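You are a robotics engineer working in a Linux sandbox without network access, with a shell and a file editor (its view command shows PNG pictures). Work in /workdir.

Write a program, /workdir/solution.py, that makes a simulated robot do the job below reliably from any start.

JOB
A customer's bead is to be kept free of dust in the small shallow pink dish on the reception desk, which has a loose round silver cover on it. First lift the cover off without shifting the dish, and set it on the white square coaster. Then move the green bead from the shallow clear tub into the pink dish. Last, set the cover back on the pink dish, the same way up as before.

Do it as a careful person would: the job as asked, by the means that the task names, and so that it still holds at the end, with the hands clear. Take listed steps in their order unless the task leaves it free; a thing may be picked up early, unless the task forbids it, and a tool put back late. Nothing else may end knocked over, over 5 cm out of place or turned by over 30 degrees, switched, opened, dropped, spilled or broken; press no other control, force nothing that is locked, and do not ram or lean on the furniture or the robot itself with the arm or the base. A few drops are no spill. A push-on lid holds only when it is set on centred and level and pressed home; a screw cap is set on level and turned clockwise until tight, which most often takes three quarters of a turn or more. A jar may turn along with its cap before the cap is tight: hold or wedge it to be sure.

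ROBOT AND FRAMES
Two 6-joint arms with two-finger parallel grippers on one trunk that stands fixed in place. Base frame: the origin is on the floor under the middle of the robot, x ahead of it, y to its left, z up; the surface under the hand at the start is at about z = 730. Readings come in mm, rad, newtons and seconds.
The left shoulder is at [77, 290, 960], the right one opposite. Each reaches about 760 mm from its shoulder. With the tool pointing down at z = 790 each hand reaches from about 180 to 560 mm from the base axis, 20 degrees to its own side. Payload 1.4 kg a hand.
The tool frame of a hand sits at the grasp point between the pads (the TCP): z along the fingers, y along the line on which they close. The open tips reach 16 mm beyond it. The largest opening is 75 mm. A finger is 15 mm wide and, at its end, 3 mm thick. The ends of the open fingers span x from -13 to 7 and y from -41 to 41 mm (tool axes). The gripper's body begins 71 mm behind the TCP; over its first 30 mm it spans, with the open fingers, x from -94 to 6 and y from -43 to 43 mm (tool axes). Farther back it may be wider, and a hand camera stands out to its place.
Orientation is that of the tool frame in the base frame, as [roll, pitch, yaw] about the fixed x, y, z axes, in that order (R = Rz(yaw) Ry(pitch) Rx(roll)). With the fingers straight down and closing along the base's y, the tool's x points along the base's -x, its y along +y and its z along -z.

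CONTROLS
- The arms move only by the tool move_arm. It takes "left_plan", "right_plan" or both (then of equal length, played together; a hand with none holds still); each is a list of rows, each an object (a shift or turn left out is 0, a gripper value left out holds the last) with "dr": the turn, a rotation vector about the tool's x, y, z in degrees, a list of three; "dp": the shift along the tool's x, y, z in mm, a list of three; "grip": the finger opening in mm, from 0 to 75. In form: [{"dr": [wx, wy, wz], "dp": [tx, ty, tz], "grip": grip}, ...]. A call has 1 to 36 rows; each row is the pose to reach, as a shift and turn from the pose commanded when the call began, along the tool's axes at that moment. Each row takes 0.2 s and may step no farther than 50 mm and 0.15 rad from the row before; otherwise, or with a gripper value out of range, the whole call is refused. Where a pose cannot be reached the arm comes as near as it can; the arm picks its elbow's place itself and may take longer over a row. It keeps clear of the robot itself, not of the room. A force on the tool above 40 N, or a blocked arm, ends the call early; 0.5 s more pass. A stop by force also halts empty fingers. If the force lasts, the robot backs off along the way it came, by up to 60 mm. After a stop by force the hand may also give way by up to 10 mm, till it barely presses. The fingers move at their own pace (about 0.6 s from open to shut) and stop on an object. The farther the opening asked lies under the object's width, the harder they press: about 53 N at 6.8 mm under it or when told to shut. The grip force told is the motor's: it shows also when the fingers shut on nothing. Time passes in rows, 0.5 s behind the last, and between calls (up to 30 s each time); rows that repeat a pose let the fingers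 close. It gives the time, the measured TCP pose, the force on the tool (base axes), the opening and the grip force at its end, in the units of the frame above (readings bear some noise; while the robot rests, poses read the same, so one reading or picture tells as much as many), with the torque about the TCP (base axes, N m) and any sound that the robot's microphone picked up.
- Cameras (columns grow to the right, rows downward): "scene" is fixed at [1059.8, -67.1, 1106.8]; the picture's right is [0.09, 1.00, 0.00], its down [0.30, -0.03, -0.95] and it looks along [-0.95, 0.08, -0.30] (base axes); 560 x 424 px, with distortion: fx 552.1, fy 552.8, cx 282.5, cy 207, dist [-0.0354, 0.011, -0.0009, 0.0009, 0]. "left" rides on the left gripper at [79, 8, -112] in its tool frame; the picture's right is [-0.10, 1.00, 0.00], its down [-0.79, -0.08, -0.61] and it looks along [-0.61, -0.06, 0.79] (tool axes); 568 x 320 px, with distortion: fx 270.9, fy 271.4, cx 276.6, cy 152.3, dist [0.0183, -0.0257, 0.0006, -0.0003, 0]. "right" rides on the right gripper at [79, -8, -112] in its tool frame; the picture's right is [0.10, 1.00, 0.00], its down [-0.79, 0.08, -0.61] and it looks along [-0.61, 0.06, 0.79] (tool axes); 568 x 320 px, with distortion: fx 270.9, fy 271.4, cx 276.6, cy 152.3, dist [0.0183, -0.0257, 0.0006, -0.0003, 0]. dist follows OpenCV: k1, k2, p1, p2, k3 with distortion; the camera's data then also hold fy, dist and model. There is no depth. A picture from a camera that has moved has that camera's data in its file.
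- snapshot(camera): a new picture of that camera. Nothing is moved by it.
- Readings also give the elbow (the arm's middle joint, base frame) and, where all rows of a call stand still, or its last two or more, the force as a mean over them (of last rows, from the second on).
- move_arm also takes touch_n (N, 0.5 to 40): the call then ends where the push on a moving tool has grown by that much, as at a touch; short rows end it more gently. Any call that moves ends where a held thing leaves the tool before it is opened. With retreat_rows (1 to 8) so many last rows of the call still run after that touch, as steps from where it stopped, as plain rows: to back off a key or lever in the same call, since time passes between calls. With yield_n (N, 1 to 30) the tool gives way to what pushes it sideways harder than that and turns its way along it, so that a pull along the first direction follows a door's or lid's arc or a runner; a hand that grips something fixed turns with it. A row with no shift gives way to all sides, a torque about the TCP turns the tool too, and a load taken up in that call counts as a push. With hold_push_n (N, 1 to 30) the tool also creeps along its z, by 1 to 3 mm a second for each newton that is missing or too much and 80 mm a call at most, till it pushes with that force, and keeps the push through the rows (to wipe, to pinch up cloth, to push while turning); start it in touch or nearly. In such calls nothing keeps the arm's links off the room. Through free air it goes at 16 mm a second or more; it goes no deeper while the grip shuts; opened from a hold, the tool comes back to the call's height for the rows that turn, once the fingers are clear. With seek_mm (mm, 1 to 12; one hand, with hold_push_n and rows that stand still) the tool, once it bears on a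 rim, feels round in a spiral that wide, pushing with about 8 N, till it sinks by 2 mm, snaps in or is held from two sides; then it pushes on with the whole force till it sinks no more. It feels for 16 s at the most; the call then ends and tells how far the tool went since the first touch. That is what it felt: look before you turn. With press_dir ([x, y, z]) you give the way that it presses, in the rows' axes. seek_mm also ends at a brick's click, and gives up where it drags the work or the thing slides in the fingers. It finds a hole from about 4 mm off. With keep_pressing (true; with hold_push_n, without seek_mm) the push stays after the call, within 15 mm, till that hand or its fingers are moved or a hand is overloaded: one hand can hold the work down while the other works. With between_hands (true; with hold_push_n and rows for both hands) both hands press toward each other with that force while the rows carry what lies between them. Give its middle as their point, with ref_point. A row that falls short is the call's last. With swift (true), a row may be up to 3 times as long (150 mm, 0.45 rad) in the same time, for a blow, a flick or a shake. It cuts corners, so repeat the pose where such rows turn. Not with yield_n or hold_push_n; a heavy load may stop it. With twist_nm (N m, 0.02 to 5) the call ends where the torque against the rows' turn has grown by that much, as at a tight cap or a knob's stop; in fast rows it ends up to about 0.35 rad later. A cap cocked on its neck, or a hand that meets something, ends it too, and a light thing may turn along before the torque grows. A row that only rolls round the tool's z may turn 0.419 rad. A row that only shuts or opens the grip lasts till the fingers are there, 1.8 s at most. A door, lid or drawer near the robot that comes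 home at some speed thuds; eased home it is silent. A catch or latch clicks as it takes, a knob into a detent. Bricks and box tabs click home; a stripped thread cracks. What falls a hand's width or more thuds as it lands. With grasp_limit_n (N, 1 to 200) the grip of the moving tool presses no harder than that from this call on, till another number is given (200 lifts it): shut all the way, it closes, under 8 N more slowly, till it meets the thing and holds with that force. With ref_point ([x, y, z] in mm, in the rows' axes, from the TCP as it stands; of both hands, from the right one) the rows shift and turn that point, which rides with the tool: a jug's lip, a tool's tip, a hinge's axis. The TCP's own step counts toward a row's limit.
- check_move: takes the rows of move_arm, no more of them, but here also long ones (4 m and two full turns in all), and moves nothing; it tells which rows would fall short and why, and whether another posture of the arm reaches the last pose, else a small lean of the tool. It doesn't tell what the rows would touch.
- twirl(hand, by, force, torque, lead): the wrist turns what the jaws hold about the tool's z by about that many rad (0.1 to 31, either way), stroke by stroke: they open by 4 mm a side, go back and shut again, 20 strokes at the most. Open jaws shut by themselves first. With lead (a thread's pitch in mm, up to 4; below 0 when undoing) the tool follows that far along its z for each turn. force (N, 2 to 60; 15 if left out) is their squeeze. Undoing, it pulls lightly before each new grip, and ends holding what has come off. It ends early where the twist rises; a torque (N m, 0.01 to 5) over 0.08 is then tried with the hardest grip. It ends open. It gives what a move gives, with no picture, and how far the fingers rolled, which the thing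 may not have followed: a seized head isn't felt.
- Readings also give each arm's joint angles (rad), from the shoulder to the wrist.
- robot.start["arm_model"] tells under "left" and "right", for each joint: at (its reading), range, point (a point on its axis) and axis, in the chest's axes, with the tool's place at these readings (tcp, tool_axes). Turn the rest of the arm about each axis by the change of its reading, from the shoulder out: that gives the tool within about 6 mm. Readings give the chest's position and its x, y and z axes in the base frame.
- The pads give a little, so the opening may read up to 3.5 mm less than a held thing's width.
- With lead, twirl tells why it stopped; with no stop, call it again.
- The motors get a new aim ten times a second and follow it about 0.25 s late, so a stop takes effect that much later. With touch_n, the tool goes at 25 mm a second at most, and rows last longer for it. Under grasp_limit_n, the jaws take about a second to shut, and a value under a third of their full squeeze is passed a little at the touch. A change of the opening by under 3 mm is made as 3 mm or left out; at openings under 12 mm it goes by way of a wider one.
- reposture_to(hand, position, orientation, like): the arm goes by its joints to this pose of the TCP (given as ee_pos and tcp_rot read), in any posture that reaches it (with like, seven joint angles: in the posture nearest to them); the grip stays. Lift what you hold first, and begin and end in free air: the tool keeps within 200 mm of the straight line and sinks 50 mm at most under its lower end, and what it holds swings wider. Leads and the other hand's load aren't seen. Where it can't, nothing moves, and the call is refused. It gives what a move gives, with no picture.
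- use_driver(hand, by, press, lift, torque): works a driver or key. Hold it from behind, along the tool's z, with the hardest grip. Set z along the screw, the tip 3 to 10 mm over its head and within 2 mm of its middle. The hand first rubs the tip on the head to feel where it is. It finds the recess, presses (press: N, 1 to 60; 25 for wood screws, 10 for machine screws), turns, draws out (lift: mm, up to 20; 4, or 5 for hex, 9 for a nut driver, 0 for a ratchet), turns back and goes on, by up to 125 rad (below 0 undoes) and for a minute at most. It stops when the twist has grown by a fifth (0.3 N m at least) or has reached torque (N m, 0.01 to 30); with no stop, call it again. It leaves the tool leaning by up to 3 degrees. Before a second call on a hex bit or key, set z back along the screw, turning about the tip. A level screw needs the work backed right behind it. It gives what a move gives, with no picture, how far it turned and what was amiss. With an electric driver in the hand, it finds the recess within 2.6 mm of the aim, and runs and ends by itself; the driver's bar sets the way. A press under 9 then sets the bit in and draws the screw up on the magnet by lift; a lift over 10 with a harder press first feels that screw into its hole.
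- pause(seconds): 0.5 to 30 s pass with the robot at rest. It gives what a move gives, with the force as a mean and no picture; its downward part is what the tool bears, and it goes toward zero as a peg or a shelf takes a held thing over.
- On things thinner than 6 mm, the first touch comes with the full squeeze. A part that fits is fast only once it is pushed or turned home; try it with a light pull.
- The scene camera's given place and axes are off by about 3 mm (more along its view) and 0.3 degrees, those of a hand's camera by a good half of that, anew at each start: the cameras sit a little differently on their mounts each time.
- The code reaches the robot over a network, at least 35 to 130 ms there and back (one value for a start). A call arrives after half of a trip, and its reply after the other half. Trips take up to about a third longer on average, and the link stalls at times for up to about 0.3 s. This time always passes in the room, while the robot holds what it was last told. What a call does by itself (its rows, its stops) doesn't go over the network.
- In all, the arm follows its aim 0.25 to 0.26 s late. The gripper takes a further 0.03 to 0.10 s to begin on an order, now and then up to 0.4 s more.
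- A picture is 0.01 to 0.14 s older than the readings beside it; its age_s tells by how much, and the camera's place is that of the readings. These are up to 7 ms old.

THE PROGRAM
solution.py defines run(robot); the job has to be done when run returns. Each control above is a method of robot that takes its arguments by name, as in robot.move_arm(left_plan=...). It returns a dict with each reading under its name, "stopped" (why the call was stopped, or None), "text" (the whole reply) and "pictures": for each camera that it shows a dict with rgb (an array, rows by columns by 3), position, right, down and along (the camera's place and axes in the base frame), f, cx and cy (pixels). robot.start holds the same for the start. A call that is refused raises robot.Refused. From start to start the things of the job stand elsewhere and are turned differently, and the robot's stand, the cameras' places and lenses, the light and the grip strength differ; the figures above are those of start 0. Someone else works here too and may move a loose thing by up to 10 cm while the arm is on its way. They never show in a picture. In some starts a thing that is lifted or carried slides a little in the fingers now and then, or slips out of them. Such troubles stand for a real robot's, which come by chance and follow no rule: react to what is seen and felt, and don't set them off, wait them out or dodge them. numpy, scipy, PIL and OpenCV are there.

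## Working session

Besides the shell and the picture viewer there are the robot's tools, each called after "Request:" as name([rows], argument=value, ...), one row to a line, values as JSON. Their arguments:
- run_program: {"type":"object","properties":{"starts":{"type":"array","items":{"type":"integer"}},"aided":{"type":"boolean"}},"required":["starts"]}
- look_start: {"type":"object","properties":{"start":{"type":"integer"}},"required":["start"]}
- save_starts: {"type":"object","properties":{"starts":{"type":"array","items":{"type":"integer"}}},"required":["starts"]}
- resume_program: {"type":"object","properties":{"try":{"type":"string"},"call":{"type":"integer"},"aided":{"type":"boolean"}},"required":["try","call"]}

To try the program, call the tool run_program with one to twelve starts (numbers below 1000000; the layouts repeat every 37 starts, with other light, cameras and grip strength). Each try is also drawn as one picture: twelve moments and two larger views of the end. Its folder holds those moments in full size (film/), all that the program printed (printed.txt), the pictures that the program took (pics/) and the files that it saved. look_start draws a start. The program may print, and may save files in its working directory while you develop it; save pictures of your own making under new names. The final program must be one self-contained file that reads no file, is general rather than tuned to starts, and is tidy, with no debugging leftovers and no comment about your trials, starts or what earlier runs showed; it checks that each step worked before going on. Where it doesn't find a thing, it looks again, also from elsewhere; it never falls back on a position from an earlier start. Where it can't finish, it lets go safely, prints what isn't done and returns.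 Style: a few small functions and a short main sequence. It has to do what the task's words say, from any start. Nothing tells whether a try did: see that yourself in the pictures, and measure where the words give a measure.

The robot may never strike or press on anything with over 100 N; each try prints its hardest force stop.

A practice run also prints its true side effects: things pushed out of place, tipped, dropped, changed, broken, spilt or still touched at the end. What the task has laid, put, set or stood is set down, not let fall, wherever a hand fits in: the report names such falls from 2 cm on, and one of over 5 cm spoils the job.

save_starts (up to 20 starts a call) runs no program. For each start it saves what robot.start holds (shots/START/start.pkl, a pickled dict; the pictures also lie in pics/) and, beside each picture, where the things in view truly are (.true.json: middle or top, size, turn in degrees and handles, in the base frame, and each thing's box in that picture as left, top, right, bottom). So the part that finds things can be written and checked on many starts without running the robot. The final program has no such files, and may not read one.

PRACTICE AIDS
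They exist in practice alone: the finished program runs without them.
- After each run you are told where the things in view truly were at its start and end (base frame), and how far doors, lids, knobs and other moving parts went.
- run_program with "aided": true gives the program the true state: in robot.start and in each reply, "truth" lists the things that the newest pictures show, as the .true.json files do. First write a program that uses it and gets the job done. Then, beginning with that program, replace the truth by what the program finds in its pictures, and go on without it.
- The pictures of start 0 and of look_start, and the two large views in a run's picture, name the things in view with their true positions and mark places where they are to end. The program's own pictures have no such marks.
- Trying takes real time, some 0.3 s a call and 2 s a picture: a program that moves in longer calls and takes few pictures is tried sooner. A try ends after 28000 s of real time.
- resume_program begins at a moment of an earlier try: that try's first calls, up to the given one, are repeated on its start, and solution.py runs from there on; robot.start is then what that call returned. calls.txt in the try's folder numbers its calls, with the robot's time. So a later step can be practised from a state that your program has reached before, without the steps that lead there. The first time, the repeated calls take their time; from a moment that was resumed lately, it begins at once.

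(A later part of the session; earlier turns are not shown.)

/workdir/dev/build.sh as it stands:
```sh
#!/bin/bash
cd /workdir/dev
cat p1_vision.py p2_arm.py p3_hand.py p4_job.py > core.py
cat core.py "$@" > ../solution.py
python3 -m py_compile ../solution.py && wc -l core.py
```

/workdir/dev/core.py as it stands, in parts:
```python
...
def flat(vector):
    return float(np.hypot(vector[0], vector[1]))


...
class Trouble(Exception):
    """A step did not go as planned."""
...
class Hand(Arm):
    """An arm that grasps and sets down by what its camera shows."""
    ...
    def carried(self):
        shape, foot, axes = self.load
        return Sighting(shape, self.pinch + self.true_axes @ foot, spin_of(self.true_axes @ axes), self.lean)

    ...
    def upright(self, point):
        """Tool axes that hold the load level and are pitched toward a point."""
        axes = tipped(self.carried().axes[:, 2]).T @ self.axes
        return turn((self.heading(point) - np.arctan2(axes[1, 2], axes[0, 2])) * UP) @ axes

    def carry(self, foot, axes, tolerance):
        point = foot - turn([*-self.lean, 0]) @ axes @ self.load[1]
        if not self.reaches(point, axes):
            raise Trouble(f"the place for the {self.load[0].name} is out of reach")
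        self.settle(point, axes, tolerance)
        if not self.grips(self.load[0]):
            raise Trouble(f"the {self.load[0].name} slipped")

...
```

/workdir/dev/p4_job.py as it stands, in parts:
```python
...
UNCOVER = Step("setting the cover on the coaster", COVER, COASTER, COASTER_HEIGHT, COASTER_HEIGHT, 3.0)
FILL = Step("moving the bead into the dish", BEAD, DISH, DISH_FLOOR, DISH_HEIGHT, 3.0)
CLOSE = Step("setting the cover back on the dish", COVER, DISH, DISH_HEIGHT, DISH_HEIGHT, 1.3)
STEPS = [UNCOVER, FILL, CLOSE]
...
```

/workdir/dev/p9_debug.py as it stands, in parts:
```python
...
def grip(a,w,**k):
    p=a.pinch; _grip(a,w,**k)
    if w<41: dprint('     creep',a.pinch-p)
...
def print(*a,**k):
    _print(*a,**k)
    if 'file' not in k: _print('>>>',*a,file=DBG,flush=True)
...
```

```bash
cd /workdir/runs; for s in 18 27 33 102; do echo == $s; grep -c snapshot 014_start$s/debug.txt; grep -n "none\|down\|grip 0\|truth\|plan\|covers\|holds" 014_start$s/debug.txt | cut -c1-150; done | head -170
```

```text
== 18
36
9:  plan left pitch 19 z [ 2.3 -2.2 -9.5] y [ 6.5  7.6 -0.2]
12:    cover: none (r24)
13:    covers False
18:  plan left pitch 18 z [ 2.4 -1.9 -9.5] y [ 6.1  7.9 -0. ]
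30:  #18 grip 0 -> 19.8 [450.   -0.9 769.7]
35:      truth cover [450. -10. 752. -90.   0. 766.] -> [317. 107. 751. -69.   2. 765.]
40:      truth cover [317. 107. 751. -69.   2. 765.] -> [317. 106. 756. -69.   2. 771.]
45:      truth cover [317. 106. 756. -69.   2. 771.] -> [317. 106. 736. -69.   2. 751.]
49:  #27 down [-0.1 -0.6 -1.9] miss [-0.4 -0.3  0.3]
53:      truth cover [317. 106. 736. -69.   2. 751.] -> [317. 105. 734. -69.   0. 747.]
57:    covers True
65:  plan right pitch 18 z [ 3.1  0.4 -9.5] y [-1.2  9.9 -0. ]
71:    holds_bead False
74:  plan right pitch 18 z [ 3.1  0.1 -9.5] y [-0.3 10.  -0. ]
89:  #51 grip 0 -> 15.2 [ 489.9 -173.8  756.9]
94:      truth bead [ 490. -180.  734.  -90.    0.  742.] -> [453.  -9. 768. -58.   1. 776.]
103:      truth bead [453.  -9. 768. -58.   1. 776.] -> [452.  -9. 735. -58.   1. 743.]
105:    bead: none (r8)
107:  #58 down [-0.2 -0.4 -3.1] miss [-1.3 -1.4 -2.2]
111:      truth bead [452.  -9. 735. -58.   1. 743.] -> [453.  -8. 734. -58.   0. 742.]
114:    holds_bead True
122:  plan left pitch 19 z [ 2.9 -1.5 -9.5] y [5.6 8.3 0.5]
125:    holds_bead True
126:    cover: none (r24)
127:    covers False
130:  plan left pitch 20 z [ 2.7 -2.  -9.4] y [ 5.9  8.1 -0. ]
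145:  #81 grip 0 -> 19.2 [315.1 113.2 748.3]
150:      truth cover [317. 105. 734. -69.   0. 747.] -> [450.  -9. 771. -58.   2. 786.]
155:      truth cover [450.  -9. 771. -58.   2. 786.] -> [452. -11. 754. -58.   1. 768.]
159:  #88 down [-1.   0.4 -2.1] miss [ 0.2  0.2 -0.8]
163:      truth cover [452. -11. 754. -58.   1. 768.] -> [450. -11. 752. -58.   0. 766.]
167:    covers True
168:    holds_bead False
== 27
32
9:  plan right pitch 28 z [ 4.   2.4 -8.8] y [-5.2  8.5 -0. ]
12:    cover: none (r24)
13:    covers False
16:  plan right pitch 27 z [ 3.9  2.5 -8.9] y [-5.4  8.4  0. ]
28:  #20 grip 0 -> 19.7 [450.8 -52.8 779.3]
33:      truth cover [450. -60. 752. -90.   0. 766.] -> [550. -14. 754. -93.   1. 768.]
38:      truth cover [550. -14. 754. -93.   1. 768.] -> [551. -18. 738. -94.   1. 752.]
42:  #28 down [ 0.9  1.  -4.2] miss [-0.8 -1.1 -0.6]
46:      truth cover [551. -18. 738. -94.   1. 752.] -> [553. -16. 734. -93.   0. 747.]
50:    covers True
58:  plan right pitch 18 z [ 3.  -0.6 -9.5] y [ 1.9  9.8 -0. ]
62:    holds_bead False
65:  plan right pitch 18 z [ 3.1  0.1 -9.5] y [-0.5 10.  -0. ]
77:  #50 grip 0 -> 15.1 [ 490.7 -228.1  750.4]
82:      truth bead [ 490. -230.  734.  -90.    0.  742.] -> [451. -56. 772. -62.   0. 780.]
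87:      truth bead [451. -56. 772. -62.   0. 780.] -> [451. -59. 771. -62.   1. 779.]
92:      truth bead [451. -59. 771. -62.   1. 779.] -> [451. -59. 735. -62.   0. 743.]
96:  #58 down [-0.5  0.4 -3. ] miss [ 0.4 -1.9 -2. ]
102:    holds_bead True
110:  plan right pitch 28 z [ 4.1  2.3 -8.8] y [-5.   8.7 -0. ]
113:    holds_bead True
114:    cover: none (r24)
115:    covers False
118:  plan right pitch 28 z [ 4.   2.3 -8.8] y [-5.1  8.6 -0.1]
127:  #76 grip 0 -> 19.7 [555.5  -9.4 762.4]
132:      truth cover [553. -16. 734. -93.   0. 747.] -> [450. -59. 771. -94.   1. 785.]
141:      truth cover [450. -59. 771. -94.   1. 785.] -> [450. -59. 753. -94.   1. 768.]
149:  #85 down [ 0.8 -0.1 -2.5] miss [ 0.6 -0.7 -1. ]
153:      truth cover [450. -60. 754. -94.   1. 769.] -> [451. -60. 752. -94.   0. 766.]
157:    covers True
158:    holds_bead False
== 33
39
8:    cover: none (r60)
11:  plan left pitch 17 z [ 2.3 -1.8 -9.6] y [6.3 7.7 0.1]
14:    cover: none (r24)
15:    covers False
18:  plan left pitch 18 z [ 2.4 -1.9 -9.5] y [6.3 7.8 0. ]
30:  #21 grip 0 -> 19.9 [451.1 -12.8 774.8]
35:      truth cover [450. -10. 752. -90.   0. 766.] -> [359. 136. 755. -82.   0. 769.]
40:      truth cover [359. 136. 755. -82.   0. 769.] -> [362. 139. 757. -82.   1. 772.]
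45:      truth cover [362. 139. 757. -82.   1. 772.] -> [363. 138. 739. -82.   1. 752.]
49:  #31 down [-0.2  0.6 -4.3] miss [0.5 0.1 0.5]
53:      truth cover [363. 138. 739. -82.   1. 752.] -> [362. 138. 734. -82.   0. 747.]
57:    covers True
62:    dish: none (r60)
67:  plan right pitch 18 z [ 2.8 -1.2 -9.5] y [3.9 9.2 0. ]
71:    holds_bead False
74:  plan right pitch 18 z [ 3.1  0.1 -9.5] y [-0.3 10.  -0. ]
83:  #53 grip 0 -> 15.1 [ 488.  -181.8  748.3]
88:      truth bead [ 490. -180.  734.  -90.    0.  742.] -> [453.  -6. 772. -48.   1. 781.]
105:      truth bead [453.  -6. 772. -48.   1. 781.] -> [453.  -7. 734. -48.   1. 742.]
109:  #62 down [ 0.   0.5 -5.5] miss [-0.4  1.  -5.2]
115:    holds_bead True
120:    dish: none (r60)
121:    dish: none (r60)
126:  plan left pitch 17 z [ 2.5 -1.5 -9.6] y [ 5.   8.7 -0. ]
129:    holds_bead True
130:    cover: none (r24)
131:    covers False
136:  plan left pitch 20 z [ 3.  -1.6 -9.4] y [4.8 8.8 0.1]
148:  #88 grip 0 -> 19.9 [363.4 137.4 754.6]
153:      truth cover [362. 138. 734. -82.   0. 747.] -> [450. -11. 777. -92.   1. 791.]
162:      truth cover [450. -11. 777. -92.   1. 791.] -> [452. -10. 755. -92.   0. 768.]
167:      truth cover [452. -10. 755. -92.   0. 768.] -> [450. -10. 756. -92.   1. 770.]
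171:  #100 down [ 0.6  0.1 -4.2] miss [ 0.4  0.1 -1.8]
175:      truth cover [450. -10. 756. -92.   1. 770.] -> [450. -10. 752. -92.   0. 766.]
179:    covers True
180:    holds_bead False
== 102
32
9:  plan left pitch 19 z [ 2.2 -2.3 -9.5] y [ 6.9  7.3 -0.2]
12:    cover: none (r24)
13:    covers False
16:  plan left pitch 21 z [ 2.6 -2.5 -9.3] y [ 6.9  7.3 -0. ]
28:  #19 grip 0 -> 20.0 [450.7 -66.5 779.2]
33:      truth cover [450. -60. 752. -90.   0. 766.] -> [404. 101. 752. -79.   1. 766.]
38:      truth cover [404. 101. 752. -79.   1. 766.] -> [409.  99. 757. -78.   1. 771.]
43:      truth cover [409.  99. 757. -78.   1. 771.] -> [408. 101. 737. -78.   1. 751.]
47:  #29 down [-1.1  0.3 -3.2] miss [-1.2  0.9 -0.2]
51:      truth cover [408. 101. 737. -78.   1. 751.] -> [408. 100. 734. -78.   0. 747.]
55:    covers True
63:  plan right pitch 18 z [ 3.1  0.4 -9.5] y [-1.4  9.9 -0. ]
67:    holds_bead False
70:  plan right pitch 18 z [ 3.1 -0.  -9.5] y [ 0. 10. -0.]
79:  #50 grip 0 -> 15.2 [ 487.6 -226.9  753.4]
84:      truth bead [ 490. -230.  734.  -90.    0.  742.] -> [454. -57. 768. -56.   0. 776.]
89:      truth bead [454. -57. 768. -56.   0. 776.] -> [454. -57. 734. -56.   0. 742.]
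93:  #56 down [-0.9 -0.7 -4.5] miss [-1.  -1.5 -4.1]
99:    holds_bead True
107:  plan left pitch 19 z [ 2.9 -1.3 -9.5] y [4.7 8.8 0.3]
110:    holds_bead True
111:    cover: none (r24)
112:    covers False
115:  plan left pitch 22 z [ 3.2 -1.9 -9.3] y [5.1 8.6 0. ]
127:  #80 grip 0 -> 20.0 [410.   95.8 758.4]
132:      truth cover [408. 100. 734. -78.   0. 747.] -> [448. -61. 773. -91.   1. 787.]
137:      truth cover [448. -61. 773. -91.   1. 787.] -> [450. -60. 773. -90.   1. 787.]
142:      truth cover [450. -60. 773. -90.   1. 787.] -> [452. -59. 754. -91.   0. 767.]
147:      truth cover [452. -59. 754. -91.   0. 767.] -> [450. -60. 754. -91.   1. 768.]
151:  #94 down [ 0.4 -0.2 -1.5] miss [ 0.5 -0.5 -0.6]
155:      truth cover [450. -60. 754. -91.   1. 768.] -> [450. -60. 752. -91.   0. 766.]
159:    covers True
160:    holds_bead False
```

```bash
cd /workdir/dev; cat > mkfault.py <<'EOF'
"""usage: mkfault.py start:step:from:distance ...  -> x_fault.py (development only)"""
import pickle,sys
table={}
for a in sys.argv[1:]:
    s,step,end,d=a.split(':')
    st=pickle.load(open(f'../shots/{s}/start.pkl','rb'))
    table.setdefault(tuple(round(float(v)) for v in st['left_ee_pos']),[]).append((int(step),end,float(d)))
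open('x_fault.py','w').write(f'''

FAULTS={table!r}
_set_on=Hand.set_on
def set_on(hand,base,step):
    key=min(FAULTS,key=lambda k: np.linalg.norm(np.array(k)-hand.robot.start['left_ee_pos']))
    plan=FAULTS[key]
    if plan and STEPS[plan[0][0]] is step:
        _,end,d=plan.pop(0)
        a=hand.carried().foot; b=np.r_[base.foot[:2],a[2]]; way=(b-a)/flat(b-a)
        spot=a+d*way if end=='from' else b-d*way
        hand.carry(spot,hand.upright(spot),2)
        print('INJECTED drop',step.shape.name,end,d)
        hand.grip(hand.gap); hand.grip(0)
        raise Trouble('injected')
    return _set_on(hand,base,step)
Hand.set_on=set_on
''')
EOF
python3 mkfault.py 0:1:from:30 2:1:from:38 4:1:from:46 5:1:from:56 6:1:to:44 7:1:to:33 8:1:to:24 10:1:from:95
sed -i 's/^FILL = Step("moving the bead into the dish", BEAD, DISH, DISH_FLOOR, /FILL = Step("moving the bead into the dish", BEAD, DISH, DISH_FLOOR + 1.5, /' p4_job.py; ./build.sh p9_debug.py x_fault.py; tail -20 x_fault.py
```

```text
801 core.py


FAULTS={(307, 128, 983): [(1, 'from', 30.0)], (306, 131, 972): [(1, 'from', 38.0)], (308, 126, 997): [(1, 'from', 46.0)], (321, 89, 945): [(1, 'from', 56.0)], (317, 111, 992): [(1, 'to', 44.0)], (293, 161, 980): [(1, 'to', 33.0)], (320, 90, 945): [(1, 'to', 24.0)], (327, 74, 944): [(1, 'from', 95.0)]}
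_set_on=Hand.set_on
def set_on(hand,base,step):
    key=min(FAULTS,key=lambda k: np.linalg.norm(np.array(k)-hand.robot.start['left_ee_pos']))
    plan=FAULTS[key]
    if plan and STEPS[plan[0][0]] is step:
        _,end,d=plan.pop(0)
        a=hand.carried().foot; b=np.r_[base.foot[:2],a[2]]; way=(b-a)/flat(b-a)
        spot=a+d*way if end=='from' else b-d*way
        hand.carry(spot,hand.upright(spot),2)
        print('INJECTED drop',step.shape.name,end,d)
        hand.grip(hand.gap); hand.grip(0)
        raise Trouble('injected')
    return _set_on(hand,base,step)
Hand.set_on=set_on
```

Request:
run_program(starts=[0,2,4,5,6,7,8,10], aided=true)

```text
start 0: the program ran to its end; ended at 236 s after 125 calls; force stops 0; side effects: none; picture: runs/015_start0/film.png
truly, at the start (base frame, mm): plug middle [450.0, -10.0, 766.0], turned -90.0 degrees; blank coaster middle [391.0, 181.0, 732.0], turned 66.0 degrees; letter bead middle [490.0, -180.0, 742.0], turned -90.0 degrees; resin mould middle [450.0, -10.0, 741.0], turned -90.0 degrees; lidded tub middle [494.0, -184.0, 749.0], turned -90.0 degrees; price stand middle [520.0, -323.0, 880.0], turned -178.0 degrees; lid middle [659.0, -234.0, 993.0], turned -90.0 degrees; water bottle middle [659.0, -234.0, 864.0], turned -90.0 degrees; drink flask lid middle [712.0, 207.0, 878.0], turned -90.0 degrees; mobile phone middle [686.0, -83.0, 734.0], turned 10.0 degrees; craft case lid middle [498.0, 469.0, 791.0], turned to -0.0 degrees (shut 0.0, open 115.0)
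truly, at the end (base frame, mm): plug middle [449.0, -10.0, 766.0], turned -93.0 degrees; blank coaster middle [391.0, 181.0, 732.0], turned 66.0 degrees; resin mould middle [450.0, -10.0, 741.0], turned -90.0 degrees; price stand middle [520.0, -323.0, 880.0], turned -178.0 degrees; lidded tub middle [494.0, -184.0, 749.0], turned -90.0 degrees; craft case lid middle [498.0, 469.0, 791.0], turned to -0.0 degrees (shut 0.0, open 115.0); craft case middle [498.0, 469.0, 755.0], turned -58.0 degrees; lid middle [659.0, -234.0, 993.0], turned -90.0 degrees; water bottle middle [659.0, -234.0, 864.0], turned -90.0 degrees; drink flask lid middle [712.0, 207.0, 878.0], turned -90.0 degrees
truly, parts that move: craft case lid turns from 0 (shut) to 115 (open) degrees: -0 at the start, -0 to -0 on the way, -0 at the end
INJECTED drop bead from 30.0
While moving the bead into the dish: injected.
Done: the bead lies in the dish and the cover is back on it.

start 2: the program ran to its end; ended at 237 s after 123 calls; force stops 0; side effects: none; picture: runs/015_start2/film.png
truly, at the start (base frame, mm): plug middle [500.0, 40.0, 766.0], turned -90.0 degrees; blank coaster middle [378.0, 244.0, 732.0], turned 180.0 degrees; letter bead middle [540.0, -130.0, 742.0], turned -90.0 degrees; resin mould middle [500.0, 40.0, 741.0], turned -90.0 degrees; lidded tub middle [544.0, -134.0, 749.0], turned -90.0 degrees; price stand middle [570.0, -273.0, 880.0], turned -178.0 degrees; block frame middle [400.0, -437.0, 1120.0], turned -98.0 degrees
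truly, at the end (base frame, mm): plug middle [499.0, 39.0, 766.0], turned -96.0 degrees; blank coaster middle [378.0, 244.0, 732.0], turned 180.0 degrees; resin mould middle [500.0, 39.0, 741.0], turned -90.0 degrees; block frame middle [400.0, -437.0, 1120.0], turned -98.0 degrees; price stand middle [570.0, -273.0, 880.0], turned -178.0 degrees; lidded tub middle [544.0, -133.0, 749.0], turned -90.0 degrees; craft case lid middle [548.0, 519.0, 791.0], turned to -0.0 degrees (shut 0.0, open 115.0); craft case middle [548.0, 519.0, 755.0], turned -58.0 degrees; water bottle middle [709.0, -184.0, 864.0], turned -90.0 degrees
truly, parts that move: craft case lid turns from 0 (shut) to 115 (open) degrees: -0 at the start, -0 to -0 on the way, -0 at the end
INJECTED drop bead from 38.0
While moving the bead into the dish: injected.
Done: the bead lies in the dish and the cover is back on it.

start 4: the program ran to its end; ended at 226 s after 120 calls; force stops 0; side effects: none; picture: runs/015_start4/film.png
truly, at the start (base frame, mm): plug middle [450.0, -10.0, 766.0], turned -90.0 degrees; blank coaster middle [344.0, 102.0, 732.0], turned -91.0 degrees; letter bead middle [490.0, -180.0, 742.0], turned -90.0 degrees; resin mould middle [450.0, -10.0, 741.0], turned -90.0 degrees; lidded tub middle [494.0, -184.0, 749.0], turned -90.0 degrees; price stand middle [520.0, -323.0, 880.0], turned -178.0 degrees; lid middle [659.0, -234.0, 993.0], turned -90.0 degrees; water bottle middle [659.0, -234.0, 864.0], turned -90.0 degrees; block frame middle [350.0, -487.0, 1120.0], turned -98.0 degrees; mobile phone middle [686.0, -83.0, 734.0], turned 10.0 degrees; drink flask lid middle [712.0, 207.0, 878.0], turned -90.0 degrees; craft case lid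 middle [498.0, 469.0, 791.0], turned to -0.0 degrees (shut 0.0, open 115.0)
truly, at the end (base frame, mm): plug middle [452.0, -11.0, 766.0], turned -87.0 degrees; blank coaster middle [344.0, 102.0, 732.0], turned -91.0 degrees; resin mould middle [450.0, -11.0, 741.0], turned -90.0 degrees; price stand middle [520.0, -323.0, 880.0], turned -178.0 degrees; lidded tub middle [494.0, -184.0, 749.0], turned -90.0 degrees; block frame middle [350.0, -487.0, 1120.0], turned -98.0 degrees; craft case lid middle [498.0, 469.0, 791.0], turned to -0.0 degrees (shut 0.0, open 115.0); craft case middle [498.0, 469.0, 755.0], turned -58.0 degrees; lid middle [659.0, -234.0, 993.0], turned -90.0 degrees; water bottle middle [659.0, -234.0, 864.0], turned -90.0 degrees; drink flask lid middle [712.0, 207.0, 878.0], turned -90.0 degrees
truly, parts that move: craft case lid turns from 0 (shut) to 115 (open) degrees: -0 at the start, -0 to -0 on the way, -0 at the end
INJECTED drop bead from 46.0
While moving the bead into the dish: injected.
Done: the bead lies in the dish and the cover is back on it.

start 5: the program ran to its end; ended at 300 s after 155 calls; force stops 0; side effects: none; picture: runs/015_start5/film.png
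truly, at the start (base frame, mm): plug middle [450.0, -60.0, 766.0], turned -90.0 degrees; blank coaster middle [479.0, 101.0, 732.0], turned 180.0 degrees; letter bead middle [490.0, -230.0, 742.0], turned -90.0 degrees; resin mould middle [450.0, -60.0, 741.0], turned -90.0 degrees; lidded tub middle [494.0, -234.0, 749.0], turned -90.0 degrees; price stand middle [520.0, -373.0, 880.0], turned -178.0 degrees; lid middle [659.0, -284.0, 993.0], turned -90.0 degrees; drink flask lid middle [712.0, 157.0, 878.0], turned -90.0 degrees; craft case lid middle [498.0, 419.0, 791.0], turned to -0.0 degrees (shut 0.0, open 115.0); water bottle middle [659.0, -284.0, 864.0], turned -90.0 degrees; craft case middle [498.0, 419.0, 755.0], turned -58.0 degrees; drink flask middle [712.0, 157.0, 793.0], turned -90.0 degrees
truly, at the end (base frame, mm): plug middle [451.0, -60.0, 766.0], turned -82.0 degrees; blank coaster middle [479.0, 101.0, 732.0], turned 180.0 degrees; resin mould middle [450.0, -60.0, 741.0], turned -90.0 degrees; price stand middle [520.0, -373.0, 880.0], turned -178.0 degrees; lidded tub middle [494.0, -234.0, 749.0], turned -90.0 degrees; craft case lid middle [498.0, 419.0, 791.0], turned to -0.0 degrees (shut 0.0, open 115.0); craft case middle [498.0, 419.0, 755.0], turned -58.0 degrees; lid middle [659.0, -284.0, 993.0], turned -90.0 degrees; water bottle middle [659.0, -284.0, 864.0], turned -90.0 degrees; drink flask lid middle [712.0, 157.0, 878.0], turned -90.0 degrees
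truly, parts that move: craft case lid turns from 0 (shut) to 115 (open) degrees: -0 at the start, -0 to -0 on the way, -0 at the end
INJECTED drop bead from 56.0
While moving the bead into the dish: injected.
While moving the bead into the dish: the bead is not where it was.
Done: the bead lies in the dish and the cover is back on it.

start 6: the program ran to its end; ended at 244 s after 129 calls; force stops 0; side effects: none; picture: runs/015_start6/film.png
truly, at the start (base frame, mm): plug middle [450.0, -10.0, 766.0], turned -90.0 degrees; blank coaster middle [500.0, 122.0, 732.0], turned 61.0 degrees; letter bead middle [490.0, -180.0, 742.0], turned -90.0 degrees; resin mould middle [450.0, -10.0, 741.0], turned -90.0 degrees; lidded tub middle [494.0, -184.0, 749.0], turned -90.0 degrees; price stand middle [520.0, -323.0, 880.0], turned -178.0 degrees; lid middle [659.0, -234.0, 993.0], turned -90.0 degrees; water bottle middle [659.0, -234.0, 864.0], turned -90.0 degrees; block frame middle [350.0, -487.0, 1120.0], turned -98.0 degrees; mobile phone middle [686.0, -83.0, 734.0], turned 10.0 degrees; drink flask lid middle [712.0, 207.0, 878.0], turned -90.0 degrees; craft case lid middle [498.0, 469.0, 791.0], turned to -0.0 degrees (shut 0.0, open 115.0)
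truly, at the end (base frame, mm): plug middle [450.0, -10.0, 766.0], turned -80.0 degrees; blank coaster middle [500.0, 122.0, 732.0], turned 61.0 degrees; resin mould middle [450.0, -10.0, 741.0], turned -90.0 degrees; price stand middle [520.0, -323.0, 880.0], turned -178.0 degrees; lidded tub middle [494.0, -184.0, 749.0], turned -90.0 degrees; block frame middle [350.0, -487.0, 1120.0], turned -98.0 degrees; craft case lid middle [498.0, 469.0, 791.0], turned to -0.0 degrees (shut 0.0, open 115.0); craft case middle [498.0, 469.0, 755.0], turned -58.0 degrees; lid middle [659.0, -234.0, 993.0], turned -90.0 degrees; water bottle middle [659.0, -234.0, 864.0], turned -90.0 degrees; drink flask lid middle [712.0, 207.0, 878.0], turned -90.0 degrees
truly, parts that move: craft case lid turns from 0 (shut) to 115 (open) degrees: -0 at the start, -0 to -0 on the way, -0 at the end
INJECTED drop bead to 44.0
While moving the bead into the dish: injected.
Done: the bead lies in the dish and the cover is back on it.

start 7: the program ran to its end; ended at 296 s after 149 calls; force stops 0; side effects: none; picture: runs/015_start7/film.png
truly, at the start (base frame, mm): plug middle [500.0, 40.0, 766.0], turned -90.0 degrees; blank coaster middle [419.0, 234.0, 732.0], turned -40.0 degrees; letter bead middle [540.0, -130.0, 742.0], turned -90.0 degrees; resin mould middle [500.0, 40.0, 741.0], turned -90.0 degrees; price stand middle [570.0, -273.0, 880.0], turned -178.0 degrees; lidded tub middle [544.0, -134.0, 749.0], turned -90.0 degrees; lid middle [709.0, -184.0, 993.0], turned -90.0 degrees; water bottle middle [709.0, -184.0, 864.0], turned -90.0 degrees
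truly, at the end (base frame, mm): plug middle [501.0, 40.0, 766.0], turned -81.0 degrees; blank coaster middle [419.0, 234.0, 732.0], turned -40.0 degrees; resin mould middle [500.0, 40.0, 741.0], turned -90.0 degrees; price stand middle [570.0, -273.0, 880.0], turned -178.0 degrees; lidded tub middle [541.0, -142.0, 749.0], turned -91.0 degrees; craft case lid middle [548.0, 519.0, 791.0], turned to -0.0 degrees (shut 0.0, open 115.0); craft case middle [548.0, 519.0, 755.0], turned -58.0 degrees; lid middle [709.0, -184.0, 993.0], turned -90.0 degrees; water bottle middle [709.0, -184.0, 864.0], turned -90.0 degrees
truly, parts that move: craft case lid turns from 0 (shut) to 115 (open) degrees: -0 at the start, -0 to -0 on the way, -0 at the end
INJECTED drop bead to 33.0
While moving the bead into the dish: injected.
While moving the bead into the dish: the bead is not where it was.
Done: the bead lies in the dish and the cover is back on it.

start 8: the program ran to its end; ended at 198 s after 103 calls; force stops 0; side effects: none; picture: runs/015_start8/film.png
truly, at the start (base frame, mm): plug middle [450.0, -60.0, 766.0], turned -90.0 degrees; blank coaster middle [418.0, 122.0, 732.0], turned 70.0 degrees; letter bead middle [490.0, -230.0, 742.0], turned -90.0 degrees; resin mould middle [450.0, -60.0, 741.0], turned -90.0 degrees; lidded tub middle [494.0, -234.0, 749.0], turned -90.0 degrees; price stand middle [520.0, -373.0, 880.0], turned -178.0 degrees; lid middle [659.0, -284.0, 993.0], turned -90.0 degrees; drink flask lid middle [712.0, 157.0, 878.0], turned -90.0 degrees; water bottle middle [659.0, -284.0, 864.0], turned -90.0 degrees; craft case lid middle [498.0, 419.0, 791.0], turned to -0.0 degrees (shut 0.0, open 115.0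); craft case middle [498.0, 419.0, 755.0], turned -58.0 degrees; drink flask middle [712.0, 157.0, 793.0], turned -90.0 degrees
truly, at the end (base frame, mm): plug middle [451.0, -61.0, 766.0], turned -84.0 degrees; blank coaster middle [418.0, 122.0, 732.0], turned 70.0 degrees; resin mould middle [450.0, -60.0, 741.0], turned -90.0 degrees; price stand middle [520.0, -373.0, 880.0], turned -178.0 degrees; lidded tub middle [494.0, -234.0, 749.0], turned -90.0 degrees; craft case lid middle [498.0, 419.0, 791.0], turned to -0.0 degrees (shut 0.0, open 115.0); craft case middle [498.0, 419.0, 755.0], turned -58.0 degrees; lid middle [659.0, -284.0, 993.0], turned -90.0 degrees; water bottle middle [659.0, -284.0, 864.0], turned -90.0 degrees; drink flask lid middle [712.0, 157.0, 878.0], turned -90.0 degrees
truly, parts that move: craft case lid turns from 0 (shut) to 115 (open) degrees: -0 at the start, -0 to -0 on the way, -0 at the end
INJECTED drop bead to 24.0
While moving the bead into the dish: injected.
Done: the bead lies in the dish and the cover is back on it.

start 10: the program ran to its end; ended at 218 s after 119 calls; force stops 0; side effects: none; picture: runs/015_start10/film.png
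truly, at the start (base frame, mm): plug middle [450.0, -60.0, 766.0], turned -90.0 degrees; blank coaster middle [361.0, 73.0, 732.0], turned -98.0 degrees; letter bead middle [490.0, -230.0, 742.0], turned -90.0 degrees; resin mould middle [450.0, -60.0, 741.0], turned -90.0 degrees; lidded tub middle [494.0, -234.0, 749.0], turned -90.0 degrees; price stand middle [520.0, -373.0, 880.0], turned -178.0 degrees; lid middle [659.0, -284.0, 993.0], turned -90.0 degrees; water bottle middle [659.0, -284.0, 864.0], turned -90.0 degrees; block frame middle [350.0, -537.0, 1120.0], turned -98.0 degrees; drink flask lid middle [712.0, 157.0, 878.0], turned -90.0 degrees; mobile phone middle [686.0, -133.0, 734.0], turned 10.0 degrees; craft case lid middle [498.0, 419.0, 791.0], turned to -0.0 degrees (shut 0.0, open 115.0); drink flask middle [712.0, 157.0, 793.0], turned -90.0 degrees; craft case middle [498.0, 419.0, 755.0], turned -58.0 degrees
truly, at the end (base frame, mm): plug middle [451.0, -61.0, 766.0], turned -80.0 degrees; blank coaster middle [360.0, 72.0, 732.0], turned -98.0 degrees; resin mould middle [450.0, -60.0, 741.0], turned -90.0 degrees; price stand middle [520.0, -373.0, 880.0], turned -178.0 degrees; lidded tub middle [494.0, -234.0, 749.0], turned -90.0 degrees; craft case lid middle [498.0, 419.0, 791.0], turned to -0.0 degrees (shut 0.0, open 115.0); craft case middle [498.0, 419.0, 755.0], turned -58.0 degrees; block frame middle [350.0, -537.0, 1120.0], turned -98.0 degrees; lid middle [659.0, -284.0, 993.0], turned -90.0 degrees; water bottle middle [659.0, -284.0, 864.0], turned -90.0 degrees; drink flask lid middle [712.0, 157.0, 878.0], turned -90.0 degrees
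truly, parts that move: craft case lid turns from 0 (shut) to 115 (open) degrees: -0 at the start, -0 to -0 on the way, -0 at the end
INJECTED drop bead from 95.0
While moving the bead into the dish: injected.
Done: the bead lies in the dish and the cover is back on it.
```

```bash
cd /workdir/runs; for s in 0 2 4 6 8 10; do echo == $s; sed -n '/INJECTED/,/STEP moving the bead into the dish True/p' 015_start$s/debug.txt | grep "truth\|plan\|none\|grip 0\|>>>\|handle" | cut -c1-175; done
```

```text
== 0
>>> INJECTED drop bead from 30.0
  #54 grip 0 -> 0.0 [ 479.4 -151.1  782.9]
>>> While moving the bead into the dish: injected.
  #55 grip 0 -> 0.0 [ 479.4 -151.1  782.9]
      truth bead [ 490. -180.  734.  -90.    0.  742.] -> [ 483. -185.  734.  -78.    0.  742.]
  plan left pitch 18 z [ 3.  -1.1 -9.5] y [ 3.4  9.4 -0. ]
  plan right pitch 18 z [ 2.9  1.  -9.5] y [-3.3  9.4 -0. ]
  plan right pitch 18 z [ 3.   0.7 -9.5] y [-2.3  9.7 -0. ]
    bead: [ 480.9 -186.6  737. ] spin [-0.  -0.  15.2] lean [-0.2  1.3] m1.00 s1.00 handle-pinch [  0.5  -1.2 -37.2] err [-2.1 -1.6  3. ]
    bead: [ 482.  -185.4  734.2] spin [-0.  -0.  15.3] lean [-0.2  1.3] m0.87 s1.00 handle-pinch [ 0.8  1.3 -1.9] err [-1.  -0.4  0.2]
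    bead: [ 481.9 -185.4  734.2] spin [-0. -0. 15.] lean [-0.2  1.3] m0.90 s1.00 handle-pinch [-0.1 -0.  -1.1] err [-1.1 -0.4  0.2]
  #79 grip 0 -> 15.2 [ 482.2 -185.5  746.1]
      truth bead [ 483. -185.  734.  -78.    0.  742.] -> [455.  -6. 773. -57.   0. 781.]
    bead: [454.4  -6.6 774.9] spin [ 0.3 -0.  34. ] lean [-0.6  1.2] m0.65 s0.44 handle-pinch [ 1.   0.8 -1.8] err [-0.6 -0.6  1.9]
      truth bead [455.  -6. 773. -57.   0. 781.] -> [452.  -9. 771. -57.   1. 779.]
    bead: [451.   -9.8 773.4] spin [-0.3  0.9 33.7] lean [-0.6  1.2] m0.65 s0.44 handle-pinch [ 0.6  0.4 -1.3] err [-1.  -0.8  2.4]
      truth bead [452.  -9. 771. -57.   1. 779.] -> [453. -10. 735. -57.   0. 743.]
    bead: [451.1 -10.2 737.9] spin [ 0.1 -0.  34. ] lean [-0.6  1.2] m0.53 s0.44 handle-pinch [-0.2  0.1 -0.4] err [-1.9 -0.2  2.9]
      truth bead [453. -10. 735. -57.   0. 743.] -> [452.  -9. 734. -57.   0. 742.]
== 2
>>> INJECTED drop bead from 38.0
  #60 grip 0 -> 0.0 [531.7 -93.5 787.2]
>>> While moving the bead into the dish: injected.
  #61 grip 0 -> 0.0 [531.7 -93.5 787.2]
      truth bead [ 540. -130.  734.  -90.    0.  742.] -> [ 525. -136.  734.    7.   90.  742.]
  plan left pitch 18 z [ 3.  -0.6 -9.5] y [ 1.8  9.8 -0. ]
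  plan right pitch 21 z [ 3.6 -0.  -9.3] y [ 0.1 10.   0. ]
  plan right pitch 24 z [ 4.   0.6 -9.1] y [-1.6  9.9  0. ]
    bead: [ 523.7 -136.4  736.4] spin [-0.   0.   8.5] lean [0.3 0.9] m0.95 s1.00 handle-pinch [ -1.1  -0.6 -39.7] err [-1.3 -0.4  2.4]
    bead: [ 524.5 -135.3  734.8] spin [-0.   0.   7.2] lean [0.4 1. ] m0.62 s1.00 handle-pinch [ 0.7  1.4 -2.5] err [-0.5  0.7  0.8]
    bead: [ 525.6 -135.4  734.5] spin [0.  0.  6.6] lean [0.4 1. ] m0.56 s1.00 handle-pinch [ 1.   0.8 -0.2] err [0.6 0.6 0.5]
  #84 grip 0 -> 15.2 [ 524.4 -135.9  745.6]
      truth bead [ 525. -136.  734.    7.   90.  742.] -> [500.  42. 774.  36.  90. 782.]
    bead: [502.8  42.9 776.3] spin [-0.1  0.1 37.5] lean [0.1 1. ] m0.61 s0.45 handle-pinch [ 2.2  1.9 -1. ] err [2.8 0.9 2.3]
      truth bead [500.  42. 774.  36.  90. 782.] -> [501.  39. 736.  36.  90. 745.]
    bead: [503.8  40.5 738.5] spin [-0.1  0.3 36.6] lean [0.1 1. ] m0.61 s0.45 handle-pinch [ 2.7  2.  -1.3] err [2.8 1.5 2.5]
      truth bead [501.  39. 736.  36.  90. 745.] -> [501.  40. 734.  37.  90. 742.]
== 4
>>> INJECTED drop bead from 46.0
  #47 grip 0 -> 0.0 [ 476.8 -128.1  792. ]
>>> While moving the bead into the dish: injected.
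  #48 grip 0 -> 0.0 [ 476.9 -128.1  792. ]
  plan left pitch 16 z [ 2.1 -1.7 -9.6] y [ 5.6  8.2 -0.3]
  plan right pitch 18 z [ 3.   0.9 -9.5] y [-2.9  9.6  0. ]
  plan right pitch 18 z [ 2.9  1.1 -9.5] y [-3.7  9.3 -0. ]
    bead: [ 423.9 -120.6  740. ] spin [ 0.  -0.  22.6] lean [ 3.4 -2.3] m1.00 s1.00 handle-pinch [  1.2   0.3 -39.3] err [-66.1  59.4   6. ]
    bead: [ 424.6 -118.6  736.7] spin [ 0.   0.  22.4] lean [ 3.4 -2.2] m0.80 s1.00 handle-pinch [ 1.4  1.5 -2. ] err [-65.4  61.4   2.7]
    bead: [ 425.2 -118.5  737. ] spin [ 0.   0.  22.8] lean [ 3.4 -2.3] m0.80 s1.00 handle-pinch [1.1 0.4 0.9] err [-64.8  61.5   3. ]
  #74 grip 0 -> 15.1 [ 424.3 -118.5  747. ]
      truth bead [ 490. -180.  734.  -90.    0.  742.] -> [ 454.   -9.  775. -148.  180.  783.]
    bead: [452.6   4.  783.4] spin [-0.  -0.5 33.2] lean [ 3.8 -1.5] m0.53 s0.38 handle-pinch [2.2 0.9 0.9] err [-1.4 13.   8.4]
      truth bead [ 454.   -9.  775. -148.  180.  783.] -> [ 451.   -9.  773. -148.  180.  781.]
    bead: [447.9   3.  783.2] spin [ 0.2  0.4 32.8] lean [ 3.8 -1.5] m0.53 s0.37 handle-pinch [1.2 0.2 2.1] err [-3.1 12.  10.2]
      truth bead [ 451.   -9.  773. -148.  180.  781.] -> [ 449.  -10.  738. -147.  180.  746.]
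    bead: [446.5   1.3 747.8] spin [-0.1  0.2 32.5] lean [ 3.8 -1.5] m0.56 s0.39 handle-pinch [ 1.3 -0.3  2.2] err [-2.5 11.3  9.8]
      truth bead [ 449.  -10.  738. -147.  180.  746.] -> [ 451.   -8.  734. -147.  180.  742.]
== 6
>>> INJECTED drop bead to 44.0
  #56 grip 0 -> 0.5 [458.7 -44.9 790.1]
>>> While moving the bead into the dish: injected.
  #57 grip 0 -> 0.5 [458.6 -44.9 790.1]
  plan left pitch 19 z [ 3.  -1.2 -9.5] y [3.7 9.3 0. ]
  plan right pitch 18 z [ 2.1  2.3 -9.5] y [-7.5  6.7 -0. ]
  plan right pitch 18 z [ 1.8  2.5 -9.5] y [-8.2  5.7  0. ]
    bead: [473.3 -89.7 737.6] spin [  0.    0.  -35.3] lean [-0.1 -1.6] m1.00 s1.00 handle-pinch [  4.   -0.  -39.7] err [-16.7  90.3   3.6]
    bead: [473.6 -89.7 737.5] spin [  0.    0.  -35.5] lean [-0.1 -1.5] m1.00 s1.00 handle-pinch [ -0.2  -0.2 -40.4] err [-16.4  90.3   3.5]
    bead: [473.8 -88.7 735.5] spin [  0.    0.  -36.1] lean [-0.1 -1.5] m1.00 s1.00 handle-pinch [ 0.6  0.2 -1.8] err [-16.2  91.3   1.5]
    bead: [473.8 -88.3 735.2] spin [  0.    0.  -36.7] lean [-0.1 -1.5] m1.00 s1.00 handle-pinch [ 0.3  0.2 -0.3] err [-16.2  91.7   1.2]
  #83 grip 0 -> 15.2 [473.3 -88.3 746.3]
      truth bead [ 490. -180.  734.  -90.    0.  742.] -> [453.  -5. 770.  39. 179. 779.]
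    bead: [452.6   0.5 775.5] spin [ -0.5  -0.1 -48. ] lean [ 0.2 -1.5] m0.94 s0.45 handle-pinch [ 1.7  1.6 -1.6] err [-0.4  5.5  5.5]
      truth bead [453.  -5. 770.  39. 179. 779.] -> [451. -10. 736.  39. 179. 744.]
    bead: [451.6  -3.1 739.5] spin [ -0.9  -0.  -47.5] lean [ 0.1 -1.4] m0.82 s0.44 handle-pinch [ 3.1  2.2 -3. ] err [0.6 6.9 3.5]
      truth bead [451. -10. 736.  39. 179. 744.] -> [452.  -7. 734.  39. 180. 742.]
== 8
>>> INJECTED drop bead to 24.0
  #50 grip 0 -> 0.0 [454.2 -79.3 789.1]
>>> While moving the bead into the dish: injected.
  #51 grip 0 -> 0.0 [454.3 -79.3 789.2]
      truth bead [ 490. -230.  734.  -90.    0.  742.] -> [436. -58. 734. 146. 180. 742.]
  plan left pitch 15 z [ 2.3 -1.2 -9.7] y [ 4.5  8.9 -0.1]
  plan right pitch 18 z [ 1.5  2.7 -9.5] y [-8.7  4.9 -0. ]
== 10
>>> INJECTED drop bead from 95.0
  #46 grip 0 -> 0.6 [ 466.6 -134.   791.3]
>>> While moving the bead into the dish: injected.
  #47 grip 0 -> 0.6 [ 466.6 -134.   791.3]
      truth bead [ 490. -230.  734.  -90.    0.  742.] -> [ 415. -162.  730.  -68.    0.  738.]
  plan left pitch 18 z [ 2.5 -1.8 -9.5] y [ 5.9  8.1 -0. ]
  plan right pitch 18 z [ 2.8  1.3 -9.5] y [-4.2  9.1 -0. ]
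  plan right pitch 18 z [ 2.9  1.  -9.5] y [-3.4  9.4 -0. ]
    bead: [ 411.7 -155.9  741.3] spin [-0.  -0.  21.5] lean [ 1.3 -2.5] m1.00 s1.00 handle-pinch [ -0.7   2.4 -37.6] err [-3.3  6.1 11.3]
    bead: [ 411.9 -157.2  741.9] spin [-0.  -0.  21.1] lean [ 1.3 -2.5] m1.00 s1.00 handle-pinch [ -0.6  -0.  -39.4] err [-3.1  4.8 11.9]
    bead: [ 412.1 -154.7  738.5] spin [-0.   0.  21.8] lean [ 1.3 -2.4] m0.89 s0.97 handle-pinch [ 0.5  2.8 -2.7] err [-2.9  7.3  8.5]
    bead: [ 413.1 -154.4  737.8] spin [-0.   0.  21.5] lean [ 1.3 -2.5] m0.88 s1.00 handle-pinch [ 0.9  0.8 -0.5] err [-1.9  7.6  7.8]
  #73 grip 0 -> 15.4 [ 412.3 -155.2  749.2]
      truth bead [ 415. -162.  730.  -68.    0.  738.] -> [455. -60. 771. -60.   1. 779.]
    bead: [452.9 -49.7 780. ] spin [ 0.4  0.2 28.5] lean [ 1.7 -2.2] m0.62 s0.41 handle-pinch [ 2.2  1.  -0.8] err [-2.1 10.3  9. ]
      truth bead [455. -60. 771. -60.   1. 779.] -> [452. -59. 771. -60.   1. 779.]
    bead: [449.9 -49.9 780.1] spin [ 0.9  0.7 27.9] lean [ 1.7 -2.2] m0.56 s0.40 handle-pinch [ 1.5  0.8 -0.1] err [-2.1  9.1  9.1]
      truth bead [452. -59. 771. -60.   1. 779.] -> [452. -60. 736. -60.   0. 744.]
    bead: [449.9 -49.9 744.8] spin [-0.   0.  29.6] lean [ 1.7 -2.2] m0.59 s0.42 handle-pinch [1.9 0.1 0. ] err [-2.1 10.1  8.8]
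      truth bead [452. -60. 736. -60.   0. 744.] -> [452. -58. 734. -60.   0. 742.]
```

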